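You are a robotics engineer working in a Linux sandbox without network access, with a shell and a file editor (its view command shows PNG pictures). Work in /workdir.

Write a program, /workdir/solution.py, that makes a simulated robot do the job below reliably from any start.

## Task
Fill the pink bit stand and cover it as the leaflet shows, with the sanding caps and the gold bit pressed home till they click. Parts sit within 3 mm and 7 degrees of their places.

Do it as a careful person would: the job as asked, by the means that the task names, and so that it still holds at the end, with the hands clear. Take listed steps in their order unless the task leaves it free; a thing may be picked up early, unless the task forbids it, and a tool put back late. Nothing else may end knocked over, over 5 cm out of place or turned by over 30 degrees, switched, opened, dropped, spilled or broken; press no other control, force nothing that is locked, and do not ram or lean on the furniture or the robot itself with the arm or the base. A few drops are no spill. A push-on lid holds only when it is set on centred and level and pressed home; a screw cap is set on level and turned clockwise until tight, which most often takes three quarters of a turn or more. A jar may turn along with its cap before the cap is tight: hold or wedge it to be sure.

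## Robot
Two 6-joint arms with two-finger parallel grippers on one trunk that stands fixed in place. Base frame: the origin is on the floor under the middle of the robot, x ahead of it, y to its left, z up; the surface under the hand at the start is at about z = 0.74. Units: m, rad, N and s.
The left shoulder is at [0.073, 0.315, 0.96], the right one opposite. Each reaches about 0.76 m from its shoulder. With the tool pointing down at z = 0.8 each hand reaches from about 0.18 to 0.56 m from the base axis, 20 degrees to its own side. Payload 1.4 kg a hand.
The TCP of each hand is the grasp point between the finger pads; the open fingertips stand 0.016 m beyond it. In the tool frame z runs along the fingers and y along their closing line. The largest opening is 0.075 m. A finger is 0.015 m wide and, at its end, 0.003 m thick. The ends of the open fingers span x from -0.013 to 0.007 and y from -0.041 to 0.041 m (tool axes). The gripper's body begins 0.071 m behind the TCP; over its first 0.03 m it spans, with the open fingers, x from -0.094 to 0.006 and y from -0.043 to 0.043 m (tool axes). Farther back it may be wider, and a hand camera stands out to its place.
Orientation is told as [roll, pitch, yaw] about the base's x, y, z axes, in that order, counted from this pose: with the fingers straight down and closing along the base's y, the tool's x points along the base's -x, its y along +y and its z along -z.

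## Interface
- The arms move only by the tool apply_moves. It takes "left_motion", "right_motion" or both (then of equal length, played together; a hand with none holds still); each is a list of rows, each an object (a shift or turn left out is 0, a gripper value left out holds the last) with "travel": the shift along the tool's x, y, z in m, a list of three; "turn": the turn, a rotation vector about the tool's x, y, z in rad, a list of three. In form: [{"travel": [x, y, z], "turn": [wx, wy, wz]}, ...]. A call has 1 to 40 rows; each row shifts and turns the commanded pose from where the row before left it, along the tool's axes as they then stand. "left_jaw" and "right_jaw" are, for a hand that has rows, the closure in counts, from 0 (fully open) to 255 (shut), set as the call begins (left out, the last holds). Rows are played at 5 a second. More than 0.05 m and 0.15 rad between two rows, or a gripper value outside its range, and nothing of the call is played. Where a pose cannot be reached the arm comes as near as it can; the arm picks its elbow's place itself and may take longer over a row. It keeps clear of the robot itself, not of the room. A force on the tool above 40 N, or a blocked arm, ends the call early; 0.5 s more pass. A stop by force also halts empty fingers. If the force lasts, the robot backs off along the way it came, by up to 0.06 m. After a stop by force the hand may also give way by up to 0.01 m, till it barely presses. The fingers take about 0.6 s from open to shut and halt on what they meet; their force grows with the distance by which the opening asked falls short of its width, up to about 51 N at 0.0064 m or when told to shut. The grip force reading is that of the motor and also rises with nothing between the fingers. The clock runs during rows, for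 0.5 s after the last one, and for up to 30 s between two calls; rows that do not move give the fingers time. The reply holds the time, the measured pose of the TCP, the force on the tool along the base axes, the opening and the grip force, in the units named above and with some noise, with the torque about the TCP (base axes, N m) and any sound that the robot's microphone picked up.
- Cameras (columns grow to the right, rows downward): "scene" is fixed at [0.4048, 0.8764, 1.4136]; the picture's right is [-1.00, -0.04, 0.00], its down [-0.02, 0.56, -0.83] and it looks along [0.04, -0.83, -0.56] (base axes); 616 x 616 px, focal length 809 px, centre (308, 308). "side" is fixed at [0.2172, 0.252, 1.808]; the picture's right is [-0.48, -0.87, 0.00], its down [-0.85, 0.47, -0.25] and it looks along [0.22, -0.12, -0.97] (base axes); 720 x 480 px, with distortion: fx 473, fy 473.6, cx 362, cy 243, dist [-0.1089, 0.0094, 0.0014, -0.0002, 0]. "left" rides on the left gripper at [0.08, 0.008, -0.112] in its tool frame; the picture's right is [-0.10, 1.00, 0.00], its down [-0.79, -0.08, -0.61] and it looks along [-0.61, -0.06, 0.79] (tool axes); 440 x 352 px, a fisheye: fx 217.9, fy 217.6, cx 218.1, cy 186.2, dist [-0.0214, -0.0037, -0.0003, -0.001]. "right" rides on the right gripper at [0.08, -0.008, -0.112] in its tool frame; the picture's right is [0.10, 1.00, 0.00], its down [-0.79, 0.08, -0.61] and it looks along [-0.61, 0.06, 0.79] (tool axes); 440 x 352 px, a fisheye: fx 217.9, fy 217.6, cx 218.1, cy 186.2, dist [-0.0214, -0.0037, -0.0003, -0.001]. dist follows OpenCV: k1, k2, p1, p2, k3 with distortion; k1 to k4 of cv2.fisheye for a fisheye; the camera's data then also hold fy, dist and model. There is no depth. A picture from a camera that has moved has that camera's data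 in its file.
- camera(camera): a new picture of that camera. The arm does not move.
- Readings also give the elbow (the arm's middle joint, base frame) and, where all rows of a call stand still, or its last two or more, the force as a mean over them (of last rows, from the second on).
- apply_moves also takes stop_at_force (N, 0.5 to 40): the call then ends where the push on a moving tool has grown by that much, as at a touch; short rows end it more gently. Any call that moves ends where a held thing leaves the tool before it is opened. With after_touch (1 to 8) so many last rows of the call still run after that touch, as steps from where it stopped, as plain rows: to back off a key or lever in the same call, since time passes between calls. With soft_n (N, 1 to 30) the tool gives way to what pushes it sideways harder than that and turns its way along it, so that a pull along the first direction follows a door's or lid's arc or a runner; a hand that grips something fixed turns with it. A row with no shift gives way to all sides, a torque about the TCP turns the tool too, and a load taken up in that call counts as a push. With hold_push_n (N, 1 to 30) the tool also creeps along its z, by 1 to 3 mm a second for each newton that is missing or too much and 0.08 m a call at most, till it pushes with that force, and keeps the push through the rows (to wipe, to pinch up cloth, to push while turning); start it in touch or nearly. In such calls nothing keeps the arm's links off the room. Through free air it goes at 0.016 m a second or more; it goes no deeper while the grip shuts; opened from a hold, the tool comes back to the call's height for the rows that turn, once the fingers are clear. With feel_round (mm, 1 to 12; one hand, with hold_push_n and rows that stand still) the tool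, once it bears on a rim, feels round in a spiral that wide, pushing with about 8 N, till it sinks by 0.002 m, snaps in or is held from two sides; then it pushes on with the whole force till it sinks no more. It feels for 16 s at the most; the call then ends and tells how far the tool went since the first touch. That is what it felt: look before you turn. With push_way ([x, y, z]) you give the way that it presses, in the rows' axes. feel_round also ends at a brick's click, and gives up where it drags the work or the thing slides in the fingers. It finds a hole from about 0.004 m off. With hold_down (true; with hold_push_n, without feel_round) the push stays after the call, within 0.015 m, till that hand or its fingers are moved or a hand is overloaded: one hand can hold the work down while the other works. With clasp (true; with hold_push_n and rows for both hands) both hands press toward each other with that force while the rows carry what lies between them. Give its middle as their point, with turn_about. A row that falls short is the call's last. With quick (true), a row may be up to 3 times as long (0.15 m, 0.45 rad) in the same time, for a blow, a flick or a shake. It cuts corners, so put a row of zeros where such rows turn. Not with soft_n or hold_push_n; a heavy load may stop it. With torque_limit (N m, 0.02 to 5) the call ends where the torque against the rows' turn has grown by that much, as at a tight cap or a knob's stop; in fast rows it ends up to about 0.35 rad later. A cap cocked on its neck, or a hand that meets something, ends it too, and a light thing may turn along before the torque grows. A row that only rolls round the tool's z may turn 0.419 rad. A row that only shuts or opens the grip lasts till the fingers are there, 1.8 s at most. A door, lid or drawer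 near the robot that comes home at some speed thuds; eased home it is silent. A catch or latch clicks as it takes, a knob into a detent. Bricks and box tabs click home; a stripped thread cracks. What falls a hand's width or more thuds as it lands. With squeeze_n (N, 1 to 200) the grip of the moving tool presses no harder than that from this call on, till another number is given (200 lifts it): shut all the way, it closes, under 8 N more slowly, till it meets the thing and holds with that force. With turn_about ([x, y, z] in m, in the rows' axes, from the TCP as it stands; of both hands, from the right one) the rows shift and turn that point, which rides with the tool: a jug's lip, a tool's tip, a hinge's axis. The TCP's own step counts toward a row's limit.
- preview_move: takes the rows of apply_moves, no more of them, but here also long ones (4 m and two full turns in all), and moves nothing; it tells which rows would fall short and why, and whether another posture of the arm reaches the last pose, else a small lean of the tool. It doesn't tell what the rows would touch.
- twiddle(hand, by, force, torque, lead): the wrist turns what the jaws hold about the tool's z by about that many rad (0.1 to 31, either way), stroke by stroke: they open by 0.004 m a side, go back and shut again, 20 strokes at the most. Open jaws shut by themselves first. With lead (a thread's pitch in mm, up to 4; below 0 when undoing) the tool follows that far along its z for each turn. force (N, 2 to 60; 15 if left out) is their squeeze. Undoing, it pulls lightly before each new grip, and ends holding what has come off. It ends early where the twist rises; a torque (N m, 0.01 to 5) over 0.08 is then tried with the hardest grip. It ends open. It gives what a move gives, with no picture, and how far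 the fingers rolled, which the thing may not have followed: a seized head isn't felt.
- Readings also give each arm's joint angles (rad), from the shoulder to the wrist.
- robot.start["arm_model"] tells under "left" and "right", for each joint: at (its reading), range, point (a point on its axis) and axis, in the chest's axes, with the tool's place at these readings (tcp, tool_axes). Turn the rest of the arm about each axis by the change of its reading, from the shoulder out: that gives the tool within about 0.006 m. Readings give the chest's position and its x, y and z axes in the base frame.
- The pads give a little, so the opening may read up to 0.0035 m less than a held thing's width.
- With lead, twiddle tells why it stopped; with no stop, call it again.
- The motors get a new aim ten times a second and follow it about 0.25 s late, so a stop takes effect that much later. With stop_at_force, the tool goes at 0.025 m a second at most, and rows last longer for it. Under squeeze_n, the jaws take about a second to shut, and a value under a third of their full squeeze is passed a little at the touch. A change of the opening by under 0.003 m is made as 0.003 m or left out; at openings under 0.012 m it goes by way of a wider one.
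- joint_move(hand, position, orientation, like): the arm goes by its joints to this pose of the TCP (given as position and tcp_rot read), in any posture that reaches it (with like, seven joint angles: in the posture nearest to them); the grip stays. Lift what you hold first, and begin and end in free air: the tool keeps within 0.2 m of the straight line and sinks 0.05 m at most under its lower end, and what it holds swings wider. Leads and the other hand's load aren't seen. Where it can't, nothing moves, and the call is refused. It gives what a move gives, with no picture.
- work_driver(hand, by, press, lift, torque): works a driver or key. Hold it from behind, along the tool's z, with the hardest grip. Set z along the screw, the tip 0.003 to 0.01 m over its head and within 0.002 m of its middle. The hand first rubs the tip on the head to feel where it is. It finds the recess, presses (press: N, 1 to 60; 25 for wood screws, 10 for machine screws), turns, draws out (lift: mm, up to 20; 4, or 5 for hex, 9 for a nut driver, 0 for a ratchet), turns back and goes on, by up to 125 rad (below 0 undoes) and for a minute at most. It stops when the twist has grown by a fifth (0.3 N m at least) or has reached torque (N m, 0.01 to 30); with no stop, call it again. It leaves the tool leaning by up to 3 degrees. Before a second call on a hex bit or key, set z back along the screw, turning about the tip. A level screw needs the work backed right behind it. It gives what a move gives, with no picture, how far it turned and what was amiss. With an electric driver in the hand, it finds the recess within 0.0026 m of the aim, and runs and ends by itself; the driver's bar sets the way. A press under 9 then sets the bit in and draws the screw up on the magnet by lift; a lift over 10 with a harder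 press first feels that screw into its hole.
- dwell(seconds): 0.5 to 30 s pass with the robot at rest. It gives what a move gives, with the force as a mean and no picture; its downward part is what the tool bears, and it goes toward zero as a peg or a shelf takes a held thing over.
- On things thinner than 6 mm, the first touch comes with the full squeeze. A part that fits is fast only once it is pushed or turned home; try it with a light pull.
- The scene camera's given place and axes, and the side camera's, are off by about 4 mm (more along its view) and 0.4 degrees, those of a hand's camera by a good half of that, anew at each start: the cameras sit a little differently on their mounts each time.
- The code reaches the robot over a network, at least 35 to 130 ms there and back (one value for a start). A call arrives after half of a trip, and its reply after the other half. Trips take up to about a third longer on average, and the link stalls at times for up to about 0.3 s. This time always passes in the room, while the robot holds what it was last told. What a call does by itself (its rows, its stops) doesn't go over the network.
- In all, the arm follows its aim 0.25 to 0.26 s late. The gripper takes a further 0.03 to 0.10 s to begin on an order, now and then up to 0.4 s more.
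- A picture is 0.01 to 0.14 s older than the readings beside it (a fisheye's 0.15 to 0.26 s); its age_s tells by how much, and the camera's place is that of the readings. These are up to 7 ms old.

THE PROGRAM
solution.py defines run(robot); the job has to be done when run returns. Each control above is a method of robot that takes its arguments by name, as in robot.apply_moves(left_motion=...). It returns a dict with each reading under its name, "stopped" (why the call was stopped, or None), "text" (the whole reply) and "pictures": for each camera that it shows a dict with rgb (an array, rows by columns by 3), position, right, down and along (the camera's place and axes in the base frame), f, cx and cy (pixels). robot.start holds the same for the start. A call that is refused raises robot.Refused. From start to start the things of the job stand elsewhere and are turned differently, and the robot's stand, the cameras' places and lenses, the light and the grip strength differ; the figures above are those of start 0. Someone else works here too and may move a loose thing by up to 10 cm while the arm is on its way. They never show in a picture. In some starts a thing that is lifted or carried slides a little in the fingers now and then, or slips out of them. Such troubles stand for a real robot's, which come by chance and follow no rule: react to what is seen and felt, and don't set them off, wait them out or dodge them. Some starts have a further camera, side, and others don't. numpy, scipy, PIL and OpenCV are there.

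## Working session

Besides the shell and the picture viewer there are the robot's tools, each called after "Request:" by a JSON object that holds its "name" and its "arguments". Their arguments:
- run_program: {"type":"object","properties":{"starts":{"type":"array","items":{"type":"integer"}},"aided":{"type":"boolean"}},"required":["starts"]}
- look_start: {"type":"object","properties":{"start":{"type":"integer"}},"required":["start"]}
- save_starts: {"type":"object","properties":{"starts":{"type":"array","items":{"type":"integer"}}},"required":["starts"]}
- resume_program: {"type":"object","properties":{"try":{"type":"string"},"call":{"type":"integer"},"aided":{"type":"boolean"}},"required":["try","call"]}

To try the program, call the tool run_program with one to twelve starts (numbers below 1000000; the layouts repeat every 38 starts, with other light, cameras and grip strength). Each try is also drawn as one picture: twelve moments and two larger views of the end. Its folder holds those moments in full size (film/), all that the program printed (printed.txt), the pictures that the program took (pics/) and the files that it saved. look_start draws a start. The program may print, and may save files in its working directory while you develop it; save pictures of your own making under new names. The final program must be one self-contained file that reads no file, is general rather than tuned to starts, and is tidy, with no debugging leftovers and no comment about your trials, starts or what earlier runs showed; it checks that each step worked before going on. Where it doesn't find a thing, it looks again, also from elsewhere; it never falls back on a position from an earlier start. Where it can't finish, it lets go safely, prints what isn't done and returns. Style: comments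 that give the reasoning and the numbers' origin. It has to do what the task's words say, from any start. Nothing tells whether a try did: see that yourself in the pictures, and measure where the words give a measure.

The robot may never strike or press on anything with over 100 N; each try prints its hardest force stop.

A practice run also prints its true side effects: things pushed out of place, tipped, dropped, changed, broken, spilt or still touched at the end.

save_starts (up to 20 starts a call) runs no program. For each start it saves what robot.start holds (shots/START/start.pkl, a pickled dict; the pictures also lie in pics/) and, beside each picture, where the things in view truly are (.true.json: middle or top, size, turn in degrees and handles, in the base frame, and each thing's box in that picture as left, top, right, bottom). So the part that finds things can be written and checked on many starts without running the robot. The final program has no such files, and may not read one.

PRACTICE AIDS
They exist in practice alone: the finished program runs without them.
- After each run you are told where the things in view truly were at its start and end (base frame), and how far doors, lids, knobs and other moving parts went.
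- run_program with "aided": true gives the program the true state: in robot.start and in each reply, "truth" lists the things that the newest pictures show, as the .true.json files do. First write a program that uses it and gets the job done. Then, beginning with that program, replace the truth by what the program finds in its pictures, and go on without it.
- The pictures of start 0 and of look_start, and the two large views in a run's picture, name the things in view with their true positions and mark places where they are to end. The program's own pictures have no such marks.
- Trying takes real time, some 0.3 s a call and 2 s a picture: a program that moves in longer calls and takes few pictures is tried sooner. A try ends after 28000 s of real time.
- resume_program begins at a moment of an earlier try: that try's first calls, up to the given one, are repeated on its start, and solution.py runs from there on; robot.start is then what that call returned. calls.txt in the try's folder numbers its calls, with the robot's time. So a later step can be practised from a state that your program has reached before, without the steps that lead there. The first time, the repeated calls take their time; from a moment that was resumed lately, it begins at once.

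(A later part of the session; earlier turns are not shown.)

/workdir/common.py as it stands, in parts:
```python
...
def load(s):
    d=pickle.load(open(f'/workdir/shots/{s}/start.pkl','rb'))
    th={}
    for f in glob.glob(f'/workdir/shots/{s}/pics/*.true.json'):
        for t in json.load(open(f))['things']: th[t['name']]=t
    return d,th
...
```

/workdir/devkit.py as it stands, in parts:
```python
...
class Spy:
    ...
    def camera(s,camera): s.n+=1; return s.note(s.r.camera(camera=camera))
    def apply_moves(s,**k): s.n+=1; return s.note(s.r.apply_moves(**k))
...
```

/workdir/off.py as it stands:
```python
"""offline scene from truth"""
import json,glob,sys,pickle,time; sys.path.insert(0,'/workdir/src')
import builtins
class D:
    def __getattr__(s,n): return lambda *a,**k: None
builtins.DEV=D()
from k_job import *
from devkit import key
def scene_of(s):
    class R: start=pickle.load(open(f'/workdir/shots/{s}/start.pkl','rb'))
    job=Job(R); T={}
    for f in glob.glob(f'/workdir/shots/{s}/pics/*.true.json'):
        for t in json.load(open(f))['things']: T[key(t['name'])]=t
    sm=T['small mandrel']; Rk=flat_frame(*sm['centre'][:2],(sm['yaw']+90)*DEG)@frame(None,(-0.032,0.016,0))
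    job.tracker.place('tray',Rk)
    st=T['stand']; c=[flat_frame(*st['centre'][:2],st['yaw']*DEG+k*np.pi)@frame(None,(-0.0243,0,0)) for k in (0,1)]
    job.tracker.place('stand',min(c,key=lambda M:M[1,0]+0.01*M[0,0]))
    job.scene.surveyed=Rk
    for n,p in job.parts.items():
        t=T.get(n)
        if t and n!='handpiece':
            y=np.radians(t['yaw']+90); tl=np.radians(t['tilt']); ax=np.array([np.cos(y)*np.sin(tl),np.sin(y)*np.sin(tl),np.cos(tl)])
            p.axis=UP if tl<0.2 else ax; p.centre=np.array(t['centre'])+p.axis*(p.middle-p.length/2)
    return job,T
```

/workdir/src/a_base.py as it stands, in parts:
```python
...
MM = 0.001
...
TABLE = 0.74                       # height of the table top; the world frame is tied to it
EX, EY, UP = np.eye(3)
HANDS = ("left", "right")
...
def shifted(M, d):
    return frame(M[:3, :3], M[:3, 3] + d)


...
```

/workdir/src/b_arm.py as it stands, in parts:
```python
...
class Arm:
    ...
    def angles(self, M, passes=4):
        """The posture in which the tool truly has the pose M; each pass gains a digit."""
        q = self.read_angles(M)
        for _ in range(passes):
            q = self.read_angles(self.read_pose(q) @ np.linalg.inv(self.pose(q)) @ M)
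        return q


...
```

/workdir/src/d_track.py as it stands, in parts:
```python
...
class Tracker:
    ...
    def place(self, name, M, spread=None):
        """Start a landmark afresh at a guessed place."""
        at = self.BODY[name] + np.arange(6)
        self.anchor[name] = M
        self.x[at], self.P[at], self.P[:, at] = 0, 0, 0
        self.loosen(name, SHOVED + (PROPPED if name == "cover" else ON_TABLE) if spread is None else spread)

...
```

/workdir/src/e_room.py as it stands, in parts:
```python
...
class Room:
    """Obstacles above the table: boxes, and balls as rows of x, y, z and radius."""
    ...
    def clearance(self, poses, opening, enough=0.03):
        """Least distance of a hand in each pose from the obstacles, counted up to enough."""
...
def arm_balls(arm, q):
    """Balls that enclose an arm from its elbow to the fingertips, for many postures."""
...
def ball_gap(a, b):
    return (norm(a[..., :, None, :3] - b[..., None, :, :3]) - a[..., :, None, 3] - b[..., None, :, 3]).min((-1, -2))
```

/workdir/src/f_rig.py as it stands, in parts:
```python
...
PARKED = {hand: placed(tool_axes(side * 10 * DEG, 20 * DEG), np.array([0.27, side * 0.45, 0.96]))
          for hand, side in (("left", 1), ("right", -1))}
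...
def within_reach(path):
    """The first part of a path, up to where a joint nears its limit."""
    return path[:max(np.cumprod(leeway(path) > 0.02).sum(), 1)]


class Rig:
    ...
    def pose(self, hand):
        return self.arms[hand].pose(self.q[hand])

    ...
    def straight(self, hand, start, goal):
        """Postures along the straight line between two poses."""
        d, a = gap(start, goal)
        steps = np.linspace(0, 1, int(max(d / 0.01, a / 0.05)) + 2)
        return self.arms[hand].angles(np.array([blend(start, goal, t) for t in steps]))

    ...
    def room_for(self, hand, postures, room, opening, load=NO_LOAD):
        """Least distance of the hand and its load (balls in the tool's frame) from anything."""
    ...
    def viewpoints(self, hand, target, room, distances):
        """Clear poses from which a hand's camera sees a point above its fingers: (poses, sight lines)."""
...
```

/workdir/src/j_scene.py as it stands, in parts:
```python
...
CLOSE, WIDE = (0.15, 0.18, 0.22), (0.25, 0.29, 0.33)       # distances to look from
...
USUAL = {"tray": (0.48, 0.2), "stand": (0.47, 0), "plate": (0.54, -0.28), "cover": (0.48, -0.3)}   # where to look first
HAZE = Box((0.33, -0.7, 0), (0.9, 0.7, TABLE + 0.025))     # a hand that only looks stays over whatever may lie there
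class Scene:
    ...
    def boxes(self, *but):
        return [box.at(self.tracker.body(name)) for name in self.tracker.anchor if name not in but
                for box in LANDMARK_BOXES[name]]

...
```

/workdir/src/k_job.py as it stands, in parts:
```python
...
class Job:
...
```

```bash
cd /workdir; cut -c1-150 runs/039_start12/log.txt | grep -v "^  fit" | uniq -c | head -70; echo; grep -v "^  fit\|tray share\|look l  call" runs/039_start0/log.txt | uniq -c | cut -c1-150 | head -120
```

```text
      1   [v1 look l t call 4]
      1   [v2 look l t call 6]
      1   [v3 look l s call 8]
      1   [v4 look l s call 10]
      1   [v5 look r st call 13]
      1   [v6 look r st call 15]
     39 !!!!! SETBACK no clear way for the right hand
      1   [v7 look r st call 17]
      1   [v8 look r sp call 19]
      1   [v9 look r p call 21]
      1   [v10 look r  call 23]
      1   [v11 look r s call 25]
      1   [v12 look r sc call 27]
      1   [v13 look r c call 29]
      1   [v14 look l ts call 32]
      1   [v15 look l t call 34]
      1   [v16 look l t call 36]
      1   [v17 look l ts call 38]
      1   [v18 look l t call 40]
      1   [v19 look l t call 42]
      1 wedged ['green']
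      1 ===== green 0 t 113.8
      1   [v20 look l ts call 44]
      1   [v21 look l st call 46]
      1   [v22 look l t call 48]
      1 options [(np.float64(0.57), 'green', True), (np.float64(0.38), 'green', False), (np.float64(0.53), 'small cap', False), (np.float64(0.51), 'red', Fals
      1 take gold left risk 0.01 slant -36 w 6.6 open 26 z [0.21, 0.55, -0.81] foot [-20.2   0.   32.1] h [28.3]
      1   [v23 look l t call 50]
      1 recheck 0.46 1.0 [ 0.4 -0.4  0. ] ['tray']
      1 miss [-0.6 -0.3  0.3] push 1.8
      1   [v24 down l  call 57]
      1 width 5.0 planned 6.6
      1 Traceback (most recent call last):
      1   File "solution.py", line 2797, in run
      1     try: _run(DEV.wrap(robot))
      1          ~~~~^^^^^^^^^^^^^^^^^
      1   File "solution.py", line 2784, in run
      1     job.work()
      1     ~~~~~~~~^^
      1   File "solution.py", line 2808, in work
      1     if not attempt(self.install,self.parts[name]) and not persist(self.get_clear): persist(self.let_go)
      1            ~~~~~~~^^^^^^^^^^^^^^^^^^^^^^^^^^^^^^^
      1   File "solution.py", line 1024, in attempt
      1     action(*args)
      1     ~~~~~~^^^^^^^
      1   File "solution.py", line 2627, in install
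      1     return self.lay_out()
      1            ~~~~~~~~~~~~^^
      1   File "solution.py", line 2409, in lay_out
      1     later = {hand: risks[SLANTS.searchsorted(54 * DEG)] for hand, risks in self.onward(part).items()}
      1                                                                            ~~~~~~~~~~~^^^^^^
      1   File "solution.py", line 2255, in onward
      1     goal, loose = self.goal(part)
      1                   ~~~~~~~~~^^^^^^
      1   File "solution.py", line 2250, in goal
      1     socket = self.socket(part)
      1   File "solution.py", line 2246, in socket
      1     return Socket(self.collet, 6.5 * MM, 11 * MM, HOLE_DEPTH)
      1   File "solution.py", line 2214, in __init__
      1     self.seat = frame(None, mouth - UP * rest)
      1                             ~~~~~~^~~~~~~~~~~
      1 TypeError: unsupported operand type(s) for -: 'NoneType' and 'float'
      1 

      1   [v1 look l t call 4]
      1   [v2 look l t call 6]
      1   [v3 look l ts call 8]
      1   [v4 look l s call 10]
      1   [v5 look r st call 13]
      1   [v6 look r st call 15]
     17 !!!!! SETBACK no clear way for the right hand
      1   [v7 look r stp call 18]
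      1   [v8 look r ps call 20]
      1   [v9 look r sc call 22]
      1   [v10 look r c call 24]
      1   [v11 look l ts call 27]
      1   [v12 look l ts call 29]
      1   [v13 look l ts call 31]
      1   [v14 look l ts call 33]
      1   [v15 look l ts call 35]
      1   [v16 look l ts call 37]
      1 wedged ['orange']
      1 ===== orange 0 t 89.1
      1   [v17 look l ts call 39]
      1   [v18 look l t call 41]
      1   [v19 look l t call 43]
      1 options [(np.float64(0.01), 'orange', True)]
      1 take orange left risk 0.01 slant 2 w 12.0 open 35 z [0.04, -0.01, -1.0] foot [-0.6  0.  37.9] h [27.]
      1 pin 0.12 [-30.  -36.1 -11.8] [ 0.5  0.5 -0.7]
      1   [v20 look r ts call 46]
      1   press [ 0.9  1.5 -2.4] 1.0 0
      1   press [ 1.8  3.  -3. ] 2.5 0
      1   press [ 2.8  3.2 -3. ] 2.4 0
      1   press [ 2.   3.7 -2.9] -0.6 0
      1   press [ 2.1  2.4 -3.5] 3.7 0
      1   press [ 2.2  2.2 -4. ] 3.4 0
      1   press [ 2.1  1.9 -4.4] 4.6 0
      1   press [ 1.3  2.5 -4.3] 4.7 0
      1   press [ 1.5  1.3 -5.8] 11.7 0
      1   press [ 1.7  1.1 -6.6] 11.2 0
      1   press [ 1.7  1.  -7.3] 12.4 0
      1   press [ 1.8  1.  -8.1] 13.1 0
      1   press [ 1.5  2.8 -7.7] 13.3 0
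      1   press [ 0.9  3.7 -7.4] 14.9 0
      1   press [ 0.8  3.9 -6.9] 15.6 0
      1   press [ 1.   2.7 -7.5] 16.3 0
      1   [v21 look l ts call 67]
      1 recheck 0.46 1.0 [1.6 2.4 0. ] ['tray', 'stand']
      1 miss [-0.2  0.4 -0.2] push 0.7
      1   [v22 down l  call 71]
      1 width 10.8 planned 12.0
      1 draw t 154 ahead 0.0 drawn 0.0 F [0.1, -1.4, 2.3] pin 16.7 op 10.8 tilt 0.94 true [0.499, 0.294, 0.767] 4 ref [0.522, 0.222, 0.765]
      1 draw t 156 ahead 0.6 drawn 0.8 F [-2.7, 1.7, -0.3] pin 14.6 op 11.4 tilt 1.15 true [0.502, 0.293, 0.767] 1 ref [0.523, 0.22, 0.766]
      1 draw t 157 ahead 1.3 drawn 1.1 F [1.3, -0.3, -1.3] pin 16.8 op 11.4 tilt 1.12 true [0.505, 0.292, 0.767] 2 ref [0.524, 0.218, 0.766]
      1 draw t 158 ahead 1.3 drawn 3.3 F [2.5, -3.9, -1.6] pin 18.0 op 11.6 tilt 0.85 true [0.507, 0.292, 0.767] 0 ref [0.523, 0.218, 0.765]
      1 draw t 159 ahead 1.0 drawn 5.7 F [3.2, -0.9, -5.5] pin 16.5 op 11.0 tilt 0.6 true [0.508, 0.292, 0.768] 2 ref [0.524, 0.218, 0.765]
      1 draw t 160 ahead 0.8 drawn 8.5 F [-7.0, -0.2, -7.3] pin 13.7 op 10.6 tilt 0.45 true [0.508, 0.294, 0.768] 2 ref [0.525, 0.221, 0.766]
      1 draw t 161 ahead 0.6 drawn 10.7 F [1.1, 1.2, -7.5] pin 15.1 op 10.6 tilt 0.41 true [0.51, 0.296, 0.769] 3 ref [0.527, 0.223, 0.765]
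      1 draw t 162 ahead 1.6 drawn 11.9 F [0.5, 0.4, -8.2] pin 14.6 op 9.9 tilt 0.58 true [0.51, 0.297, 0.769] 3 ref [0.528, 0.224, 0.765]
      1    << 88 ['stopped in row 1 (left hand): the held thing left the tool; the commanded pose is now the measured one'] stopped in row 1 (left han
      1 !!!!! SETBACK the left arm stopped: stopped in row 1 (left hand): the held thing left the tool; the commanded pose is now the measured one
      1 !!!!! SETBACK the orange has to be taken anew
      1 ===== orange 1 t 171.7
      1   [v32 look l ts call 98]
      1   [v33 look l ts call 100]
      1   [v34 look l ts call 102]
      1   [v36 look l ts call 107]
      1   [v37 look l t call 109]
      1   [v38 look l t call 112]
      1   [v39 look l st call 114]
      1   [v40 look l ts call 116]
      1   [v41 look l t call 118]
      1   [v42 look l st call 120]
      1   [v43 look l ts call 122]
      1   [v44 look l t call 124]
      1   [v45 look l s call 126]
      1   [v46 look l ts call 128]
      1 options [(np.float64(0.02), 'orange', True)]
      1 take orange left risk 0.02 slant -2 w 12.0 open 23 z [0.01, -0.03, -1.0] foot [-0.3  0.  37.9] h [27.2]
      1 pin 0.13 [-31.2 -31.5 -12.7] [ 0.7  0.5 -0.5]
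      1   [v47 look r t call 131]
      1 !!!!! SETBACK a straight move is out of reach
      1 ===== orange 2 t 290.4
      1   [v48 look l ts call 140]
      1   [v50 look l t call 144]
      1 options [(np.float64(0.03), 'orange', True)]
      1 take orange left risk 0.03 slant 11 w 12.0 open 36 z [0.14, -0.14, -0.98] foot [ 4.4  0.  37.4] h [26.]
      1 pin 0.13 [-31.4 -31.7 -12.7] [ 0.7  0.5 -0.5]
      1   [v51 look r t call 148]
      1   press [ 1.4  1.  -0. ] 4.2 0
      1   press [2.7 2.  0.1] 9.1 0
      1   press [2.6 2.1 0.5] 10.1 0
      1   press [1.9 2.6 1.5] 7.6 0
      1   press [2.6 2.2 2.2] 9.7 0
      1   press [2.6 2.  3.3] 9.4 0
      1   press [2.4 1.9 3.7] 11.0 0
      1   press [2.4 1.8 4.2] 12.6 0
      1   press [1.7 2.  4.6] 13.9 0
      1   press [2.1 1.3 4.8] 16.3 0
      1   [v52 look l ts call 167]
      1 recheck 0.55 1.0 [ 0.4 -0.   0. ] ['tray', 'stand']
      1 miss [-0.1  0.  -0.4] push 0.8
      1   [v53 down l  call 174]
      1 width 11.4 planned 12.0
      1 draw t 355 ahead 0.0 drawn -0.0 F [-1.1, 0.5, -0.2] pin 15.3 op 11.4 tilt 0.44 true [0.515, 0.293, 0.767] 1 ref [0.529, 0.219, 0.766]
      1 draw t 356 ahead 1.3 drawn -0.6 F [2.0, 0.1, -1.6] pin 14.7 op 11.4 tilt 0.58 true [0.513, 0.295, 0.767] 1 ref [0.528, 0.221, 0.765]
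      1 draw t 357 ahead 1.6 drawn 0.3 F [3.4, 0.6, -3.5] pin 14.4 op 11.4 tilt 0.48 true [0.512, 0.296, 0.767] 1 ref [0.529, 0.223, 0.765]
      1 draw t 358 ahead 1.6 drawn 1.9 F [0.4, 1.3, -8.3] pin 13.3 op 11.4 tilt 0.34 true [0.513, 0.296, 0.768] 1 ref [0.529, 0.222, 0.765]
      1 draw t 359 ahead 2.4 drawn 2.8 F [0.9, 1.7, -7.4] pin 14.3 op 11.6 tilt 0.75 true [0.513, 0.296, 0.768] 1 ref [0.53, 0.222, 0.765]
      1 draw t 360 ahead 4.1 drawn 4.7 F [8.5, 3.7, -9.0] pin 13.8 op 11.6 tilt 0.91 true [0.513, 0.296, 0.769] 1 ref [0.531, 0.222, 0.766]
      1 draw t 361 ahead 3.4 drawn 6.6 F [1.3, -0.3, -5.7] pin 14.0 op 11.4 tilt 1.01 true [0.513, 0.295, 0.769] 1 ref [0.532, 0.222, 0.765]
      1 draw t 362 ahead 3.7 drawn 9.2 F [2.0, 1.1, -11.3] pin 13.2 op 11.4 tilt 0.9 true [0.513, 0.296, 0.77] 1 ref [0.531, 0.222, 0.766]
      1    << 191 ['stopped in row 38 (left hand): the held thing left the tool; the commanded pose is now the measured one'] stopped in row 38 (left 
      1 !!!!! SETBACK the left arm stopped: stopped in row 38 (left hand): the held thing left the tool; the commanded pose is now the measured one
      1 !!!!! SETBACK the orange has to be taken anew
      1    <<< ["right hand out of reach, approached as far as the arm can: row 27 (row 27: the arm would meet the robot's body; short by 0.007 m and 
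      1 !!!!! SETBACK the right arm stopped: out of reach
```

```bash
cd /workdir; grep -n -A22 "^def make_parts" src/g_parts.py; for r in 039_start6 039_start4 039_start20 039_start33; do echo == $r; grep "^draw\|SETBACK\|^pin\|=====\|^miss\|^width\|^take\|gauge .* foot" runs/$r/log.txt | awk 'BEGIN{n=0} /^draw/{n++; if(n>1 && n%4) next} !/^draw/{n=0} {print}' | cut -c1-118; done
```

```text
121:def make_parts():
122-    """Profiles in mm, measured from close pictures. The order is the leaflet's."""
123-    drum = [(25, 6), (42, 6)]
124-    bullet = [(25, 6), (34, 6), (40, 4.7), (44, 2.9), (47, 0.8)]
125-    dome = [(25, 6), (37, 6), (40.3, 4.6), (42, 2)]
126-    profiles = {"orange": drum, "blue": bullet, "green": dome, "yellow": drum, "pink": bullet, "white": dome,
127-                "small mandrel": [(27.5, 3.3), (36, 3.3), (39, 1.8)],
128-                "medium mandrel": [(27.5, 4.7), (39.5, 4.7), (43, 2.6)],
129-                "large mandrel": [(27.5, 6.2), (44, 6.2), (48, 3.5)],
130-                "small cap": [(0, 4.8), (13, 4.8), (14.6, 3.3)],
131-                "medium cap": [(0, 6.3), (16.7, 6.3), (19, 4.2)],
132-                "large cap": [(0, 7.8), (21, 7.8), (24, 5.3)],
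133-                "purple": [(29, 6), (43, 6)],
134-                "red": [(24.5, 6.5), (34.5, 6.5), (38.7, 5.2), (41, 2.5)],
135-                "gold": [(25, 3.3), (38, 3.3), (40, 2)]}
136-    parts = {name: Part(name, profile) for name, profile in profiles.items()}
137-    return dict(parts, handpiece=Part("handpiece", [(0, 9.7), (76, 9.7), (92, 6), (93, 5), (106, 5)], 68 * MM))
138-
139-
140-def backdrop(boxes, eye, points):
141-    """For an image of points: how far along the sight lines the nearest box is met (1 = at the
142-    point), and where the tray, the stand and an upright wall of theirs may show."""
143-    depth = np.full(points.shape[:2], 9, np.float32)
== 039_start6
===== green 0 t 88.1
take green left risk 0.03 slant 4 w 12.0 open 22 z [0.03, -0.05, -1.0] foot [ 0.1  0.  37.9] h [26.7]
pin 0.15 [-35.3  36.1 -11.9] [ 0.6  0.2 -0.7]
miss [ 0.1 -0.4 -0.2] push 0.9
width 10.5 planned 12.0
draw t 155 ahead 0.0 drawn 0.0 F [1.4, -0.7, 1.0] pin 18.2 op 10.5 tilt 0.32 true [0.489, 0.173, 0.767] 0 ref [0.523, 
draw t 158 ahead 2.0 drawn 0.2 F [-0.9, 0.9, -9.4] pin 16.6 op 10.5 tilt 0.42 true [0.49, 0.173, 0.767] 0 ref [0.524, 
draw t 185 ahead 2.7 drawn 2.8 F [0.2, 1.2, -10.9] pin 14.0 op 10.5 tilt 0.14 true [0.492, 0.174, 0.769] 0 ref [0.527,
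draw t 218 ahead 2.5 drawn 5.9 F [0.4, 2.0, -11.6] pin 14.9 op 10.5 tilt 0.3 true [0.493, 0.174, 0.772] 0 ref [0.527, 
draw t 252 ahead 2.2 drawn 9.1 F [5.1, -0.4, -10.3] pin 15.3 op 10.5 tilt 0.24 true [0.493, 0.174, 0.775] 1 ref [0.528
draw t 286 ahead 2.5 drawn 12.1 F [1.1, 0.7, -12.4] pin 14.5 op 10.5 tilt 0.19 true [0.493, 0.173, 0.778] 1 ref [0.528
draw t 320 ahead 2.3 drawn 15.2 F [1.6, 0.2, -11.6] pin 14.5 op 10.5 tilt 0.09 true [0.493, 0.173, 0.78] 1 ref [0.529,
draw t 346 ahead 0.4 drawn 27.3 F [1.0, 0.8, -1.0] pin 15.6 op 10.9 tilt 0.27 true [0.489, 0.174, 0.793] 1 ref [0.528,
  gauge green 0.94 foot shift [0.2 0.  1.8] swing 1
===== yellow 0 t 396.5
take yellow left risk 0.01 slant -2 w 12.0 open 29 z [-0.01, -0.04, -1.0] foot [-2.9  0.  37.8] h [27.]
pin 0.19 [-32.7 -32.2 -12.7] [ 0.7  0.4 -0.6]
miss [ 0.2 -0.1  0.4] push 1.6
width 10.9 planned 12.0
draw t 450 ahead 0.0 drawn 0.0 F [-2.7, 3.7, 1.7] pin 15.4 op 10.9 tilt 1.18 true [0.49, 0.229, 0.769] 1 ref [0.532, 0
draw t 453 ahead 0.8 drawn 1.1 F [-0.6, 0.0, -7.8] pin 15.5 op 10.5 tilt 0.82 true [0.49, 0.229, 0.769] 1 ref [0.532, 
draw t 464 ahead 4.3 drawn 2.4 F [3.1, -0.2, -10.0] pin 15.8 op 10.5 tilt 2.12 true [0.49, 0.229, 0.773] 1 ref [0.532,
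draw t 491 ahead 4.8 drawn 4.7 F [1.5, -0.4, -11.4] pin 15.7 op 10.5 tilt 2.39 true [0.49, 0.229, 0.775] 1 ref [0.532,
draw t 524 ahead 4.4 drawn 8.0 F [2.8, -0.1, -11.5] pin 14.7 op 10.5 tilt 2.36 true [0.491, 0.229, 0.778] 1 ref [0.532
draw t 558 ahead 5.1 drawn 11.1 F [1.3, 0.9, -12.9] pin 13.8 op 10.5 tilt 2.47 true [0.491, 0.229, 0.781] 1 ref [0.531
draw t 592 ahead 4.5 drawn 13.9 F [1.5, 0.0, -10.4] pin 13.9 op 10.5 tilt 2.6 true [0.491, 0.229, 0.784] 1 ref [0.531,
draw t 618 ahead 0.4 drawn 29.2 F [-0.4, -1.0, -2.3] pin 14.8 op 10.9 tilt 1.37 true [0.49, 0.225, 0.796] 2 ref [0.531
  gauge yellow 0.91 foot shift [ 2.1  0.  -0.6] swing 1
== 039_start4
===== medium mandrel 0 t 86.2
take medium mandrel left risk 0.18 slant 35 w 11.8 open 24 z [0.04, -0.58, -0.82] foot [17.   0.  32.9] h [25.2]
pin 0.14 [-53.1 -27.8 -14.9] [ 0.4  0.5 -0.8]
miss [0.5 0.  0. ] push 0.4
width 11.0 planned 11.8
draw t 158 ahead 0.0 drawn -0.0 F [0.8, -0.8, 2.1] pin 16.5 op 11.0 tilt 0.85 true [0.543, 0.205, 0.768] 5 ref [0.525,
draw t 161 ahead 1.4 drawn 4.2 F [0.3, -0.5, -1.2] pin 15.6 op 11.0 tilt 0.88 true [0.543, 0.205, 0.772] 4 ref [0.525,
  gauge medium mandrel 0.9 foot shift [0.6 0.  0.1] swing 1
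  gauge large mandrel 0.9 foot shift [0.6 0.  0.1] swing 1
== 039_start20
===== medium mandrel 0 t 94.3
take medium mandrel left risk 0.12 slant -1 w 11.8 open 27 z [-0.01, -0.02, -1.0] foot [-0.1  0.  36.6] h [26.]
pin 0.21 [ 48.1 -36.8 -14.8] [ 0.2  0.7 -0.7]
miss [0.3 0.4 0.7] push 1.6
width 10.5 planned 11.8
draw t 158 ahead 0.0 drawn -0.0 F [1.4, -0.3, 0.1] pin 15.6 op 10.5 tilt 0.93 true [0.454, 0.191, 0.768] 0 ref [0.522,
draw t 162 ahead 2.1 drawn 0.0 F [0.1, -0.6, -10.7] pin 15.4 op 10.5 tilt 1.68 true [0.454, 0.192, 0.769] 0 ref [0.522
draw t 195 ahead 2.1 drawn 3.2 F [2.1, -0.3, -12.5] pin 14.7 op 10.5 tilt 1.31 true [0.455, 0.194, 0.771] 0 ref [0.523
draw t 229 ahead 1.5 drawn 6.3 F [1.9, -0.6, -10.8] pin 14.7 op 10.5 tilt 1.29 true [0.455, 0.195, 0.774] 0 ref [0.523
draw t 263 ahead 1.4 drawn 9.4 F [1.7, -0.6, -11.9] pin 15.3 op 10.5 tilt 1.11 true [0.456, 0.196, 0.777] 0 ref [0.523
draw t 297 ahead 1.4 drawn 12.2 F [1.7, 0.1, -13.4] pin 14.6 op 10.5 tilt 1.21 true [0.456, 0.196, 0.779] 0 ref [0.523
draw t 331 ahead 1.7 drawn 14.6 F [2.9, -0.2, -11.5] pin 14.5 op 10.5 tilt 1.12 true [0.455, 0.197, 0.782] 0 ref [0.52
  gauge medium mandrel 0.89 foot shift [ 2.   0.  -1.4] swing 1
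  gauge large mandrel 0.87 foot shift [ 2.   0.  -1.4] swing 1
== 039_start33
===== white 0 t 88.1
take white left risk 0.05 slant 30 w 12.0 open 27 z [-0.02, -0.5, -0.87] foot [15.4  0.  34.5] h [25.9]
pin 0.25 [ -7.5 -43.3 -11.8] [ 0.4  0.8 -0.5]
miss [ 0.4 -0.2  0.1] push 1.0
width 10.4 planned 12.0
draw t 154 ahead 0.0 drawn 0.0 F [-0.3, 0.4, 0.5] pin 14.0 op 10.4 tilt 0.78 true [0.454, 0.21, 0.767] 0 ref [0.524, 0
draw t 164 ahead 1.3 drawn 1.6 F [1.5, 0.5, -9.2] pin 13.2 op 10.7 tilt 0.54 true [0.453, 0.21, 0.768] 1 ref [0.523, 0
draw t 176 ahead 1.7 drawn 5.8 F [2.7, -0.3, -8.1] pin 12.6 op 10.7 tilt 0.12 true [0.451, 0.211, 0.769] 1 ref [0.522,
draw t 202 ahead 3.4 drawn 8.3 F [0.5, -1.2, -10.5] pin 13.1 op 10.4 tilt 1.0 true [0.452, 0.212, 0.772] 1 ref [0.522,
draw t 236 ahead 4.0 drawn 11.4 F [2.8, -1.4, -11.3] pin 13.4 op 10.4 tilt 1.63 true [0.452, 0.212, 0.776] 2 ref [0.52
draw t 263 ahead 4.9 drawn 13.8 F [1.4, 0.5, -10.6] pin 12.8 op 10.4 tilt 2.36 true [0.452, 0.212, 0.779] 2 ref [0.522
draw t 296 ahead 6.0 drawn 16.5 F [1.9, -0.3, -10.9] pin 13.0 op 10.4 tilt 3.09 true [0.453, 0.212, 0.782] 3 ref [0.52
draw t 330 ahead 6.5 drawn 19.2 F [-0.4, -0.5, -10.1] pin 13.2 op 10.4 tilt 3.82 true [0.453, 0.212, 0.785] 3 ref [0.5
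  gauge white 0.79 foot shift [-1.9 -0.   7.1] swing 0
```

```bash
cd /workdir; cat > crop.py <<'E'
import sys,pickle,cv2,numpy as np
run=sys.argv[1]; x0,y0,x1,y1,k,cols=map(int,sys.argv[2].split(','))
ims=[]
for i in sys.argv[3:]:
    d=pickle.load(open(f'runs/{run}/views/{int(i):03d}.pkl','rb')); im=cv2.imdecode(d['raw'],1)[y0:y1,x0:x1,::-1]
    im=cv2.resize(np.ascontiguousarray(im),None,fx=k,fy=k,interpolation=cv2.INTER_CUBIC); cv2.putText(im,i,(4,16),0,0.6,(0,255,255),2); ims.append(im)
while len(ims)%cols: ims.append(0*ims[0])
cv2.imwrite('view/a.png',np.vstack([np.hstack(ims[i:i+cols]) for i in range(0,len(ims),cols)]))
E
python crop.py 039_start0 180,140,270,230,3,5 22 23 24 25 26 27 28 29 30 53 54 56 58 60 61
```

```text
(no output)
```

View /workdir/view/a.png

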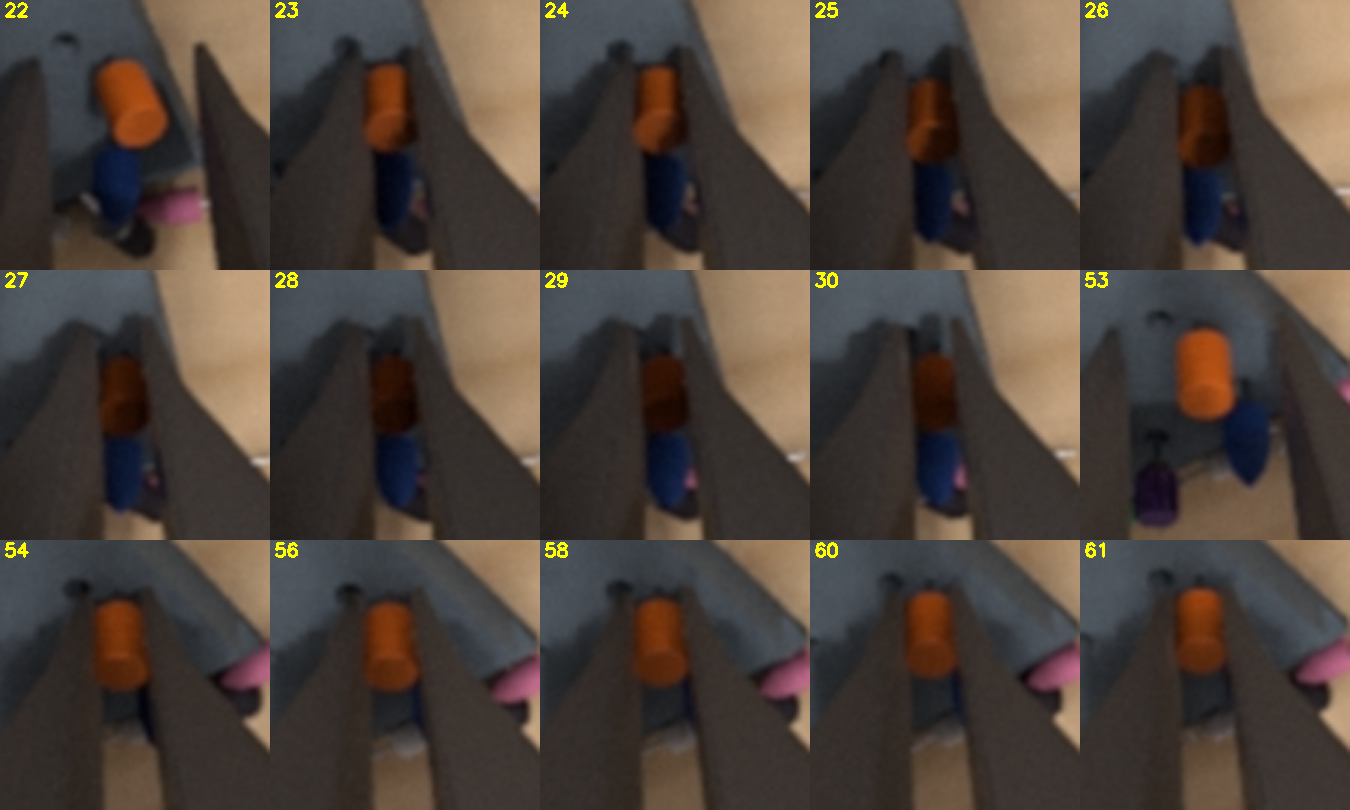

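```bash
cd /workdir; for r in runs/03[24789]_*; do echo -n "$(basename $r): "; grep "^width.*planned 12.0" $r/log.txt | awk '{printf "%s ",$2}'; echo; done; sed -n '70,76p;173,180p' runs/039_start0/calls.txt | cut -c1-260; grep -n "right hand" -B3 runs/039_start0/log.txt | head -5
```

```text
032_start1: 10.9 10.9 10.7 10.6 10.7 11.0 10.7 10.9 10.7 10.6 
032_start11: 10.5 10.5 10.9 10.5 10.9 10.9 10.5 10.5 10.5 10.5 
032_start15: 11.2 10.8 11.2 10.8 10.8 10.8 10.4 
032_start7: 11.0 11.0 10.6 11.0 11.0 11.0 10.6 10.6 
032_start8: 10.9 10.8 11.0 11.1 10.7 10.7 10.8 
032_start9: 11.0 11.0 10.7 10.7 10.7 11.0 10.7 10.7 10.7 
034_start1: 10.9 10.9 10.9 11.2 10.9 10.9 10.9 10.6 
037_start2: 10.5 
037_start35: 10.5 
038_start0: 11.0 10.6 10.6 
038_start12: 11.1 10.5 
038_start26: 
038_start28: 10.5 10.9 10.6 
038_start6: 10.5 10.5 15.8 10.5 
039_start0: 10.8 11.4 
039_start12: 
039_start20: 
039_start33: 10.4 
039_start4: 
039_start6: 10.5 10.9 
70 152.3 s apply_moves
71 152.3 s camera
72 154.5 s apply_moves
73 154.6 s camera
74 155.6 s apply_moves
75 155.6 s camera
76 156.8 s apply_moves
173 352.4 s apply_moves
174 352.5 s camera
175 354.6 s apply_moves
176 354.7 s camera
177 355.7 s apply_moves
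178 355.7 s camera
179 356.7 s apply_moves
180 356.8 s camera
4-  [v4 look l s call 10]
5-  [v5 look r st call 13]
6-  [v6 look r st call 15]
7:!!!!! SETBACK no clear way for the right hand
8:!!!!! SETBACK no clear way for the right hand
```

```bash
cd /workdir; cat > solution.py <<'E'
import numpy as np
def run(robot):
    def show(tag,r):
        c=robot.camera(camera='left'); t=[t for t in c['truth'] if 'orange' in t['name']][0]
        print(tag,round(r['time_s'],1),'op',r['left_opening'],'gf',r['left_grip_force'],'F',r['left_contact_force'],'T',r['left_torque'],'p',np.round(np.array(r['left_position'])*1000,1).tolist(),'bit',t['centre'],t['tilt'],t['yaw'],r['stopped'] or '')
    for k in range(2): show('hold',robot.apply_moves(left_motion=[{}]*20))
    for k in range(3):
        show('up',robot.apply_moves(left_motion=[{'travel':[0,0,-0.003]},{}]))
        for j in range(2): show('hold',robot.apply_moves(left_motion=[{}]*20))
    show('open',robot.apply_moves(left_motion=[{}]*5,left_jaw=190))
    show('shut',robot.apply_moves(left_motion=[{}]*8,left_jaw=255))
    for k in range(3):
        show('up',robot.apply_moves(left_motion=[{'travel':[0,0,-0.003]},{}]))
        show('hold',robot.apply_moves(left_motion=[{}]*20))
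E
```

```text
(no output)
```

Request:
{"name": "resume_program", "arguments": {"try": "runs/039_start0", "call": 175, "aided": true}}

```text
start 0: the program ran to its end; ended at 416 s after 38 calls; force stops 0; side effects: bit orange is still touched; bit cap large is still touched; picture: runs/040_start0/film.png
truly, at the start (base frame, m): bit stand middle [0.443, 0.093, 0.765], turned -1.0 degrees; orange polisher middle [0.497, 0.296, 0.767], turned -113.0 degrees; blue polisher middle [0.522, 0.288, 0.769], turned -90.0 degrees; green polisher middle [0.561, 0.182, 0.746], turned 166.0 degrees; yellow polisher middle [0.427, 0.305, 0.747], turned -155.0 degrees; pink polisher middle [0.573, 0.3, 0.746], turned 165.0 degrees; white polisher middle [0.563, 0.233, 0.746], turned -2.0 degrees; small mandrel middle [0.522, 0.224, 0.765], turned -90.0 degrees; medium mandrel middle [0.383, 0.268, 0.746], turned -136.0 degrees; large mandrel middle [0.561, 0.27, 0.75], turned 101.0 degrees; purple brush bit middle [0.522, 0.256, 0.767], turned -90.0 degrees; red felt bit middle [0.458, 0.224, 0.766], turned -90.0 degrees; drill handpiece middle [0.576, -0.154, 0.799], turned -90.0 degrees; clear dust cover middle [0.517, -0.259, 0.783], turned -169.0 degrees; small sanding cap middle [0.422, 0.19, 0.751], turned 180.0 degrees; medium sanding cap middle [0.422, 0.28, 0.755], turned -90.0 degrees
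truly, at the end (base frame, m): bit stand middle [0.443, 0.093, 0.765], turned -1.0 degrees; orange polisher middle [0.517, 0.293, 0.778], turned -123.0 degrees; blue polisher middle [0.543, 0.281, 0.772], turned -77.0 degrees; green polisher middle [0.568, 0.181, 0.746], turned 173.0 degrees; yellow polisher middle [0.463, 0.309, 0.748], turned 168.0 degrees; pink polisher middle [0.587, 0.295, 0.746], turned 168.0 degrees; white polisher middle [0.575, 0.229, 0.746], turned -10.0 degrees; small mandrel middle [0.531, 0.219, 0.768], turned -77.0 degrees; medium mandrel middle [0.383, 0.268, 0.746], turned -136.0 degrees; large mandrel middle [0.58, 0.26, 0.749], turned 129.0 degrees; purple brush bit middle [0.536, 0.249, 0.77], turned -77.0 degrees; red felt bit middle [0.468, 0.23, 0.768], turned -77.0 degrees; drill handpiece middle [0.576, -0.154, 0.799], turned -90.0 degrees; clear dust cover middle [0.517, -0.259, 0.783], turned -169.0 degrees; small sanding cap middle [0.442, 0.201, 0.752], turned -10.0 degrees; medium sanding cap middle [0.45, 0.254, 0.756], turned -114.0 degrees
hold 359.2 op 0.0114 gf 51.0 F [-0.9, 1.1, 2.5] T [-0.17, -0.2, -0.04] p [510.9, 296.5, 784.6] bit [0.513, 0.296, 0.768] 1 -121.0 
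hold 363.8 op 0.0114 gf 51.1 F [-0.8, 1.8, -0.1] T [-0.16, 0.0, -0.04] p [510.8, 297.0, 784.4] bit [0.514, 0.296, 0.769] 1 -121.0 
up 364.8 op 0.0114 gf 51.0 F [-7.3, 1.7, -2.9] T [-0.11, -0.18, -0.05] p [510.2, 296.8, 785.0] bit [0.513, 0.296, 0.769] 1 -121.0 
hold 369.4 op 0.0114 gf 50.7 F [0.1, 2.0, 0.1] T [-0.17, -0.12, -0.08] p [510.5, 297.1, 786.5] bit [0.514, 0.296, 0.77] 1 -121.0 
hold 374.1 op 0.0116 gf 51.1 F [-0.6, 1.9, -0.1] T [-0.16, -0.09, -0.04] p [510.1, 297.4, 786.9] bit [0.513, 0.297, 0.771] 1 -120.0 
up 375.1 op 0.0116 gf 50.9 F [3.0, 2.7, -6.1] T [-0.06, -0.2, 0.02] p [509.6, 297.6, 788.0] bit [0.513, 0.297, 0.771] 1 -120.0 
hold 379.7 op 0.0116 gf 51.4 F [0.0, 3.0, -1.4] T [-0.06, -0.06, -0.11] p [509.2, 298.0, 789.3] bit [0.512, 0.297, 0.772] 1 -119.0 
hold 384.3 op 0.0116 gf 50.9 F [-0.2, 1.5, 0.3] T [-0.1, -0.04, -0.06] p [508.8, 298.1, 789.7] bit [0.512, 0.297, 0.773] 1 -119.0 
up 385.4 op 0.0116 gf 51.2 F [2.6, 1.2, -0.3] T [0.07, 0.23, 0.04] p [508.6, 298.0, 790.8] bit [0.511, 0.297, 0.774] 1 -119.0 
hold 390.0 op 0.0116 gf 51.0 F [-0.6, 3.0, -3.1] T [-0.11, -0.09, -0.01] p [509.1, 298.3, 792.1] bit [0.514, 0.296, 0.775] 1 -120.0 
hold 394.6 op 0.0114 gf 50.8 F [0.2, 1.6, -2.0] T [-0.09, -0.12, -0.03] p [511.0, 297.1, 792.9] bit [0.516, 0.294, 0.775] 1 -121.0 
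open 396.2 op 0.0194 gf 0.2 F [-1.1, 0.9, -0.7] T [0.03, -0.06, -0.01] p [510.1, 296.6, 792.7] bit [0.517, 0.295, 0.774] 4 -121.0 
shut 398.6 op 0.0112 gf 50.8 F [0.0, 2.5, -0.8] T [-0.15, -0.11, -0.09] p [510.1, 296.8, 792.3] bit [0.516, 0.294, 0.775] 1 -121.0 
up 399.6 op 0.0112 gf 51.2 F [-1.6, 0.6, -3.3] T [-0.04, -0.08, -0.08] p [510.6, 297.4, 793.6] bit [0.516, 0.294, 0.775] 1 -122.0 
hold 404.2 op 0.0108 gf 50.9 F [2.1, -0.6, -2.4] T [0.1, 0.08, -0.01] p [512.6, 297.5, 794.5] bit [0.519, 0.291, 0.775] 0 -123.0 
up 405.3 op 0.0106 gf 51.3 F [5.1, 0.1, -6.8] T [0.19, 0.05, 0.01] p [511.9, 298.3, 795.8] bit [0.519, 0.292, 0.776] 1 -123.0 
hold 409.9 op 0.0104 gf 51.1 F [0.1, 0.1, -5.0] T [0.28, 0.11, 0.05] p [511.1, 298.9, 796.0] bit [0.518, 0.292, 0.776] 0 -123.0 
up 410.9 op 0.0104 gf 51.1 F [-0.4, -0.4, -6.5] T [0.27, 0.1, 0.04] p [510.5, 299.4, 797.9] bit [0.518, 0.292, 0.778] 1 -123.0 
hold 415.5 op 0.0104 gf 51.1 F [1.4, -0.6, -5.8] T [0.31, 0.09, -0.01] p [510.3, 299.4, 798.2] bit [0.517, 0.293, 0.778] 1 -123.0
```

```bash
cd /workdir; cat > t_way.py <<'E'
from off import *
for run,s,v in (('039_start12',12,6),('039_start0',0,6)):
    d=pickle.load(open(f'runs/{run}/views/{v:03d}.pkl','rb'))
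    class R: start=pickle.load(open(f'/workdir/shots/{s}/start.pkl','rb'))
    job=Job(R); rig,sc=job.rig,job.scene
    for n,M in d['bodies'].items(): job.tracker.place(n,M)
    for h in HANDS: rig.q[h]=rig.arms[h].angles(d['poses'][h])
    print(run,rig.q['right'].round(2).tolist(),rig.pose('right')[:3,3].round(3).tolist(),rig.pose('right')[:3,2].round(2).tolist(),rig.pose('left')[:3,3].round(3).tolist())
    room=sc.room(); room.boxes.append(HAZE)
    arm=rig.arms['right']
    def parts(path):
        P=arm.pose(path); other=arm_balls(rig.arms['left'],rig.q['left'])
        return [round(Room([b]).clearance(P,0.075,0.1).min()/MM) for b in room.boxes],round(ball_gap(arm_balls(arm,path),other).min()/MM)
    print('start',parts(rig.q['right'][None]))
    poses,sight=rig.viewpoints('right',np.r_[USUAL['plate'],TABLE],room,WIDE)
    for M in poses[::40]:
        q=arm.angles(M); print(q.round(1).tolist(),parts(np.linspace(rig.q['right'],q,40)))
    print('park',parts(np.linspace(rig.q['right'],arm.angles(PARKED['right']),40)),len(room.boxes))
E
OMP_NUM_THREADS=1 python t_way.py
```

```text
039_start12 [0.51, 1.0, -0.57, 1.11, 0.41, -1.14] [0.465, -0.04, 0.814] [-0.16, 0.36, -0.92] [0.273, 0.452, 0.962]
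start ([100, 100, 50, 44, 57, -8, -6, -3, 100, 100, 100, 27], 395)
[-0.5, 0.6, -0.1, 1.0, 0.6, 1.6] ([100, 100, 50, 44, 57, -8, -53, -34, 100, 100, 96, 27], 395)
[0.1, 0.2, 0.2, 0.7, -0.1, 0.3] ([100, 100, 50, 44, 57, -8, -37, -20, 100, 100, 100, 27], 395)
park ([100, 100, 50, 44, 57, -8, -36, -20, 93, 29, 100, 27], 395) 12
039_start0 [0.68, 1.06, -0.67, 1.22, 0.43, -1.42] [0.415, 0.029, 0.809] [-0.29, 0.3, -0.91] [0.27, 0.45, 0.959]
start ([100, 100, 41, 29, 74, -12, 4, 29, 100, 100, 100, 23], 319)
[-0.5, 0.6, -0.1, 1.0, 0.6, 1.6] ([100, 100, 41, 29, 74, -12, -38, -29, 100, 100, 100, 23], 319)
[0.1, 0.2, 0.2, 0.7, -0.1, 0.3] ([100, 100, 41, 29, 74, -12, -21, -4, 100, 100, 100, 23], 319)
park ([100, 100, 41, 29, 74, -12, -16, 2, 93, 29, 100, 23], 319) 12
```

```bash
cd /workdir; cat >> t_way.py <<'E'
    start=rig.pose('right'); hand='right'
    for lift in (0,0.03,0.06,0.1,0.15):
        up=within_reach(rig.straight(hand,start,shifted(start,UP*lift))); print(lift,len(up),up[-1].round(2).tolist(),rig.room_for(hand,up,room,0.075).round(3).tolist())
E
OMP_NUM_THREADS=1 python t_way.py | grep "^0"
```

```text
039_start12 [0.51, 1.0, -0.57, 1.11, 0.41, -1.14] [0.465, -0.04, 0.814] [-0.16, 0.36, -0.92] [0.273, 0.452, 0.962]
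0 2 [0.51, 1.0, -0.57, 1.11, 0.41, -1.14] [-0.008, -0.008]
0.03 5 [0.51, 0.97, -0.65, 1.21, 0.41, -1.14] [-0.008, -0.004, -0.003, 0.0, 0.001]
0.06 7 [0.51, 0.97, -0.76, 1.32, 0.41, -1.14] [-0.008, -0.004, 0.0, 0.001, 0.005, 0.008, 0.012]
0.1 10 [0.51, 0.99, -0.92, 1.46, 0.41, -1.14] [-0.008, -0.004, 0.0, 0.001, 0.005, 0.008, 0.012, 0.016, 0.022, 0.03]
0.15 11 [0.51, 1.0, -0.95, 1.48, 0.41, -1.14] [-0.008, -0.004, -0.001, 0.0, 0.004, 0.007, 0.011, 0.014, 0.019, 0.026, 0.03]
039_start0 [0.68, 1.06, -0.67, 1.22, 0.43, -1.42] [0.415, 0.029, 0.809] [-0.29, 0.3, -0.91] [0.27, 0.45, 0.959]
0 2 [0.68, 1.06, -0.67, 1.22, 0.43, -1.42] [-0.012, -0.012]
0.03 5 [0.68, 1.04, -0.75, 1.33, 0.43, -1.42] [-0.012, -0.004, 0.003, 0.011, 0.018]
0.06 8 [0.68, 1.04, -0.88, 1.45, 0.43, -1.42] [-0.012, -0.003, 0.005, 0.014, 0.023, 0.03, 0.03, 0.03]
0.1 8 [0.68, 1.05, -0.94, 1.5, 0.43, -1.42] [-0.012, -0.002, 0.008, 0.018, 0.028, 0.03, 0.03, 0.03]
0.15 8 [0.68, 1.05, -0.91, 1.47, 0.43, -1.42] [-0.012, -0.002, 0.007, 0.016, 0.026, 0.03, 0.03, 0.03]
```

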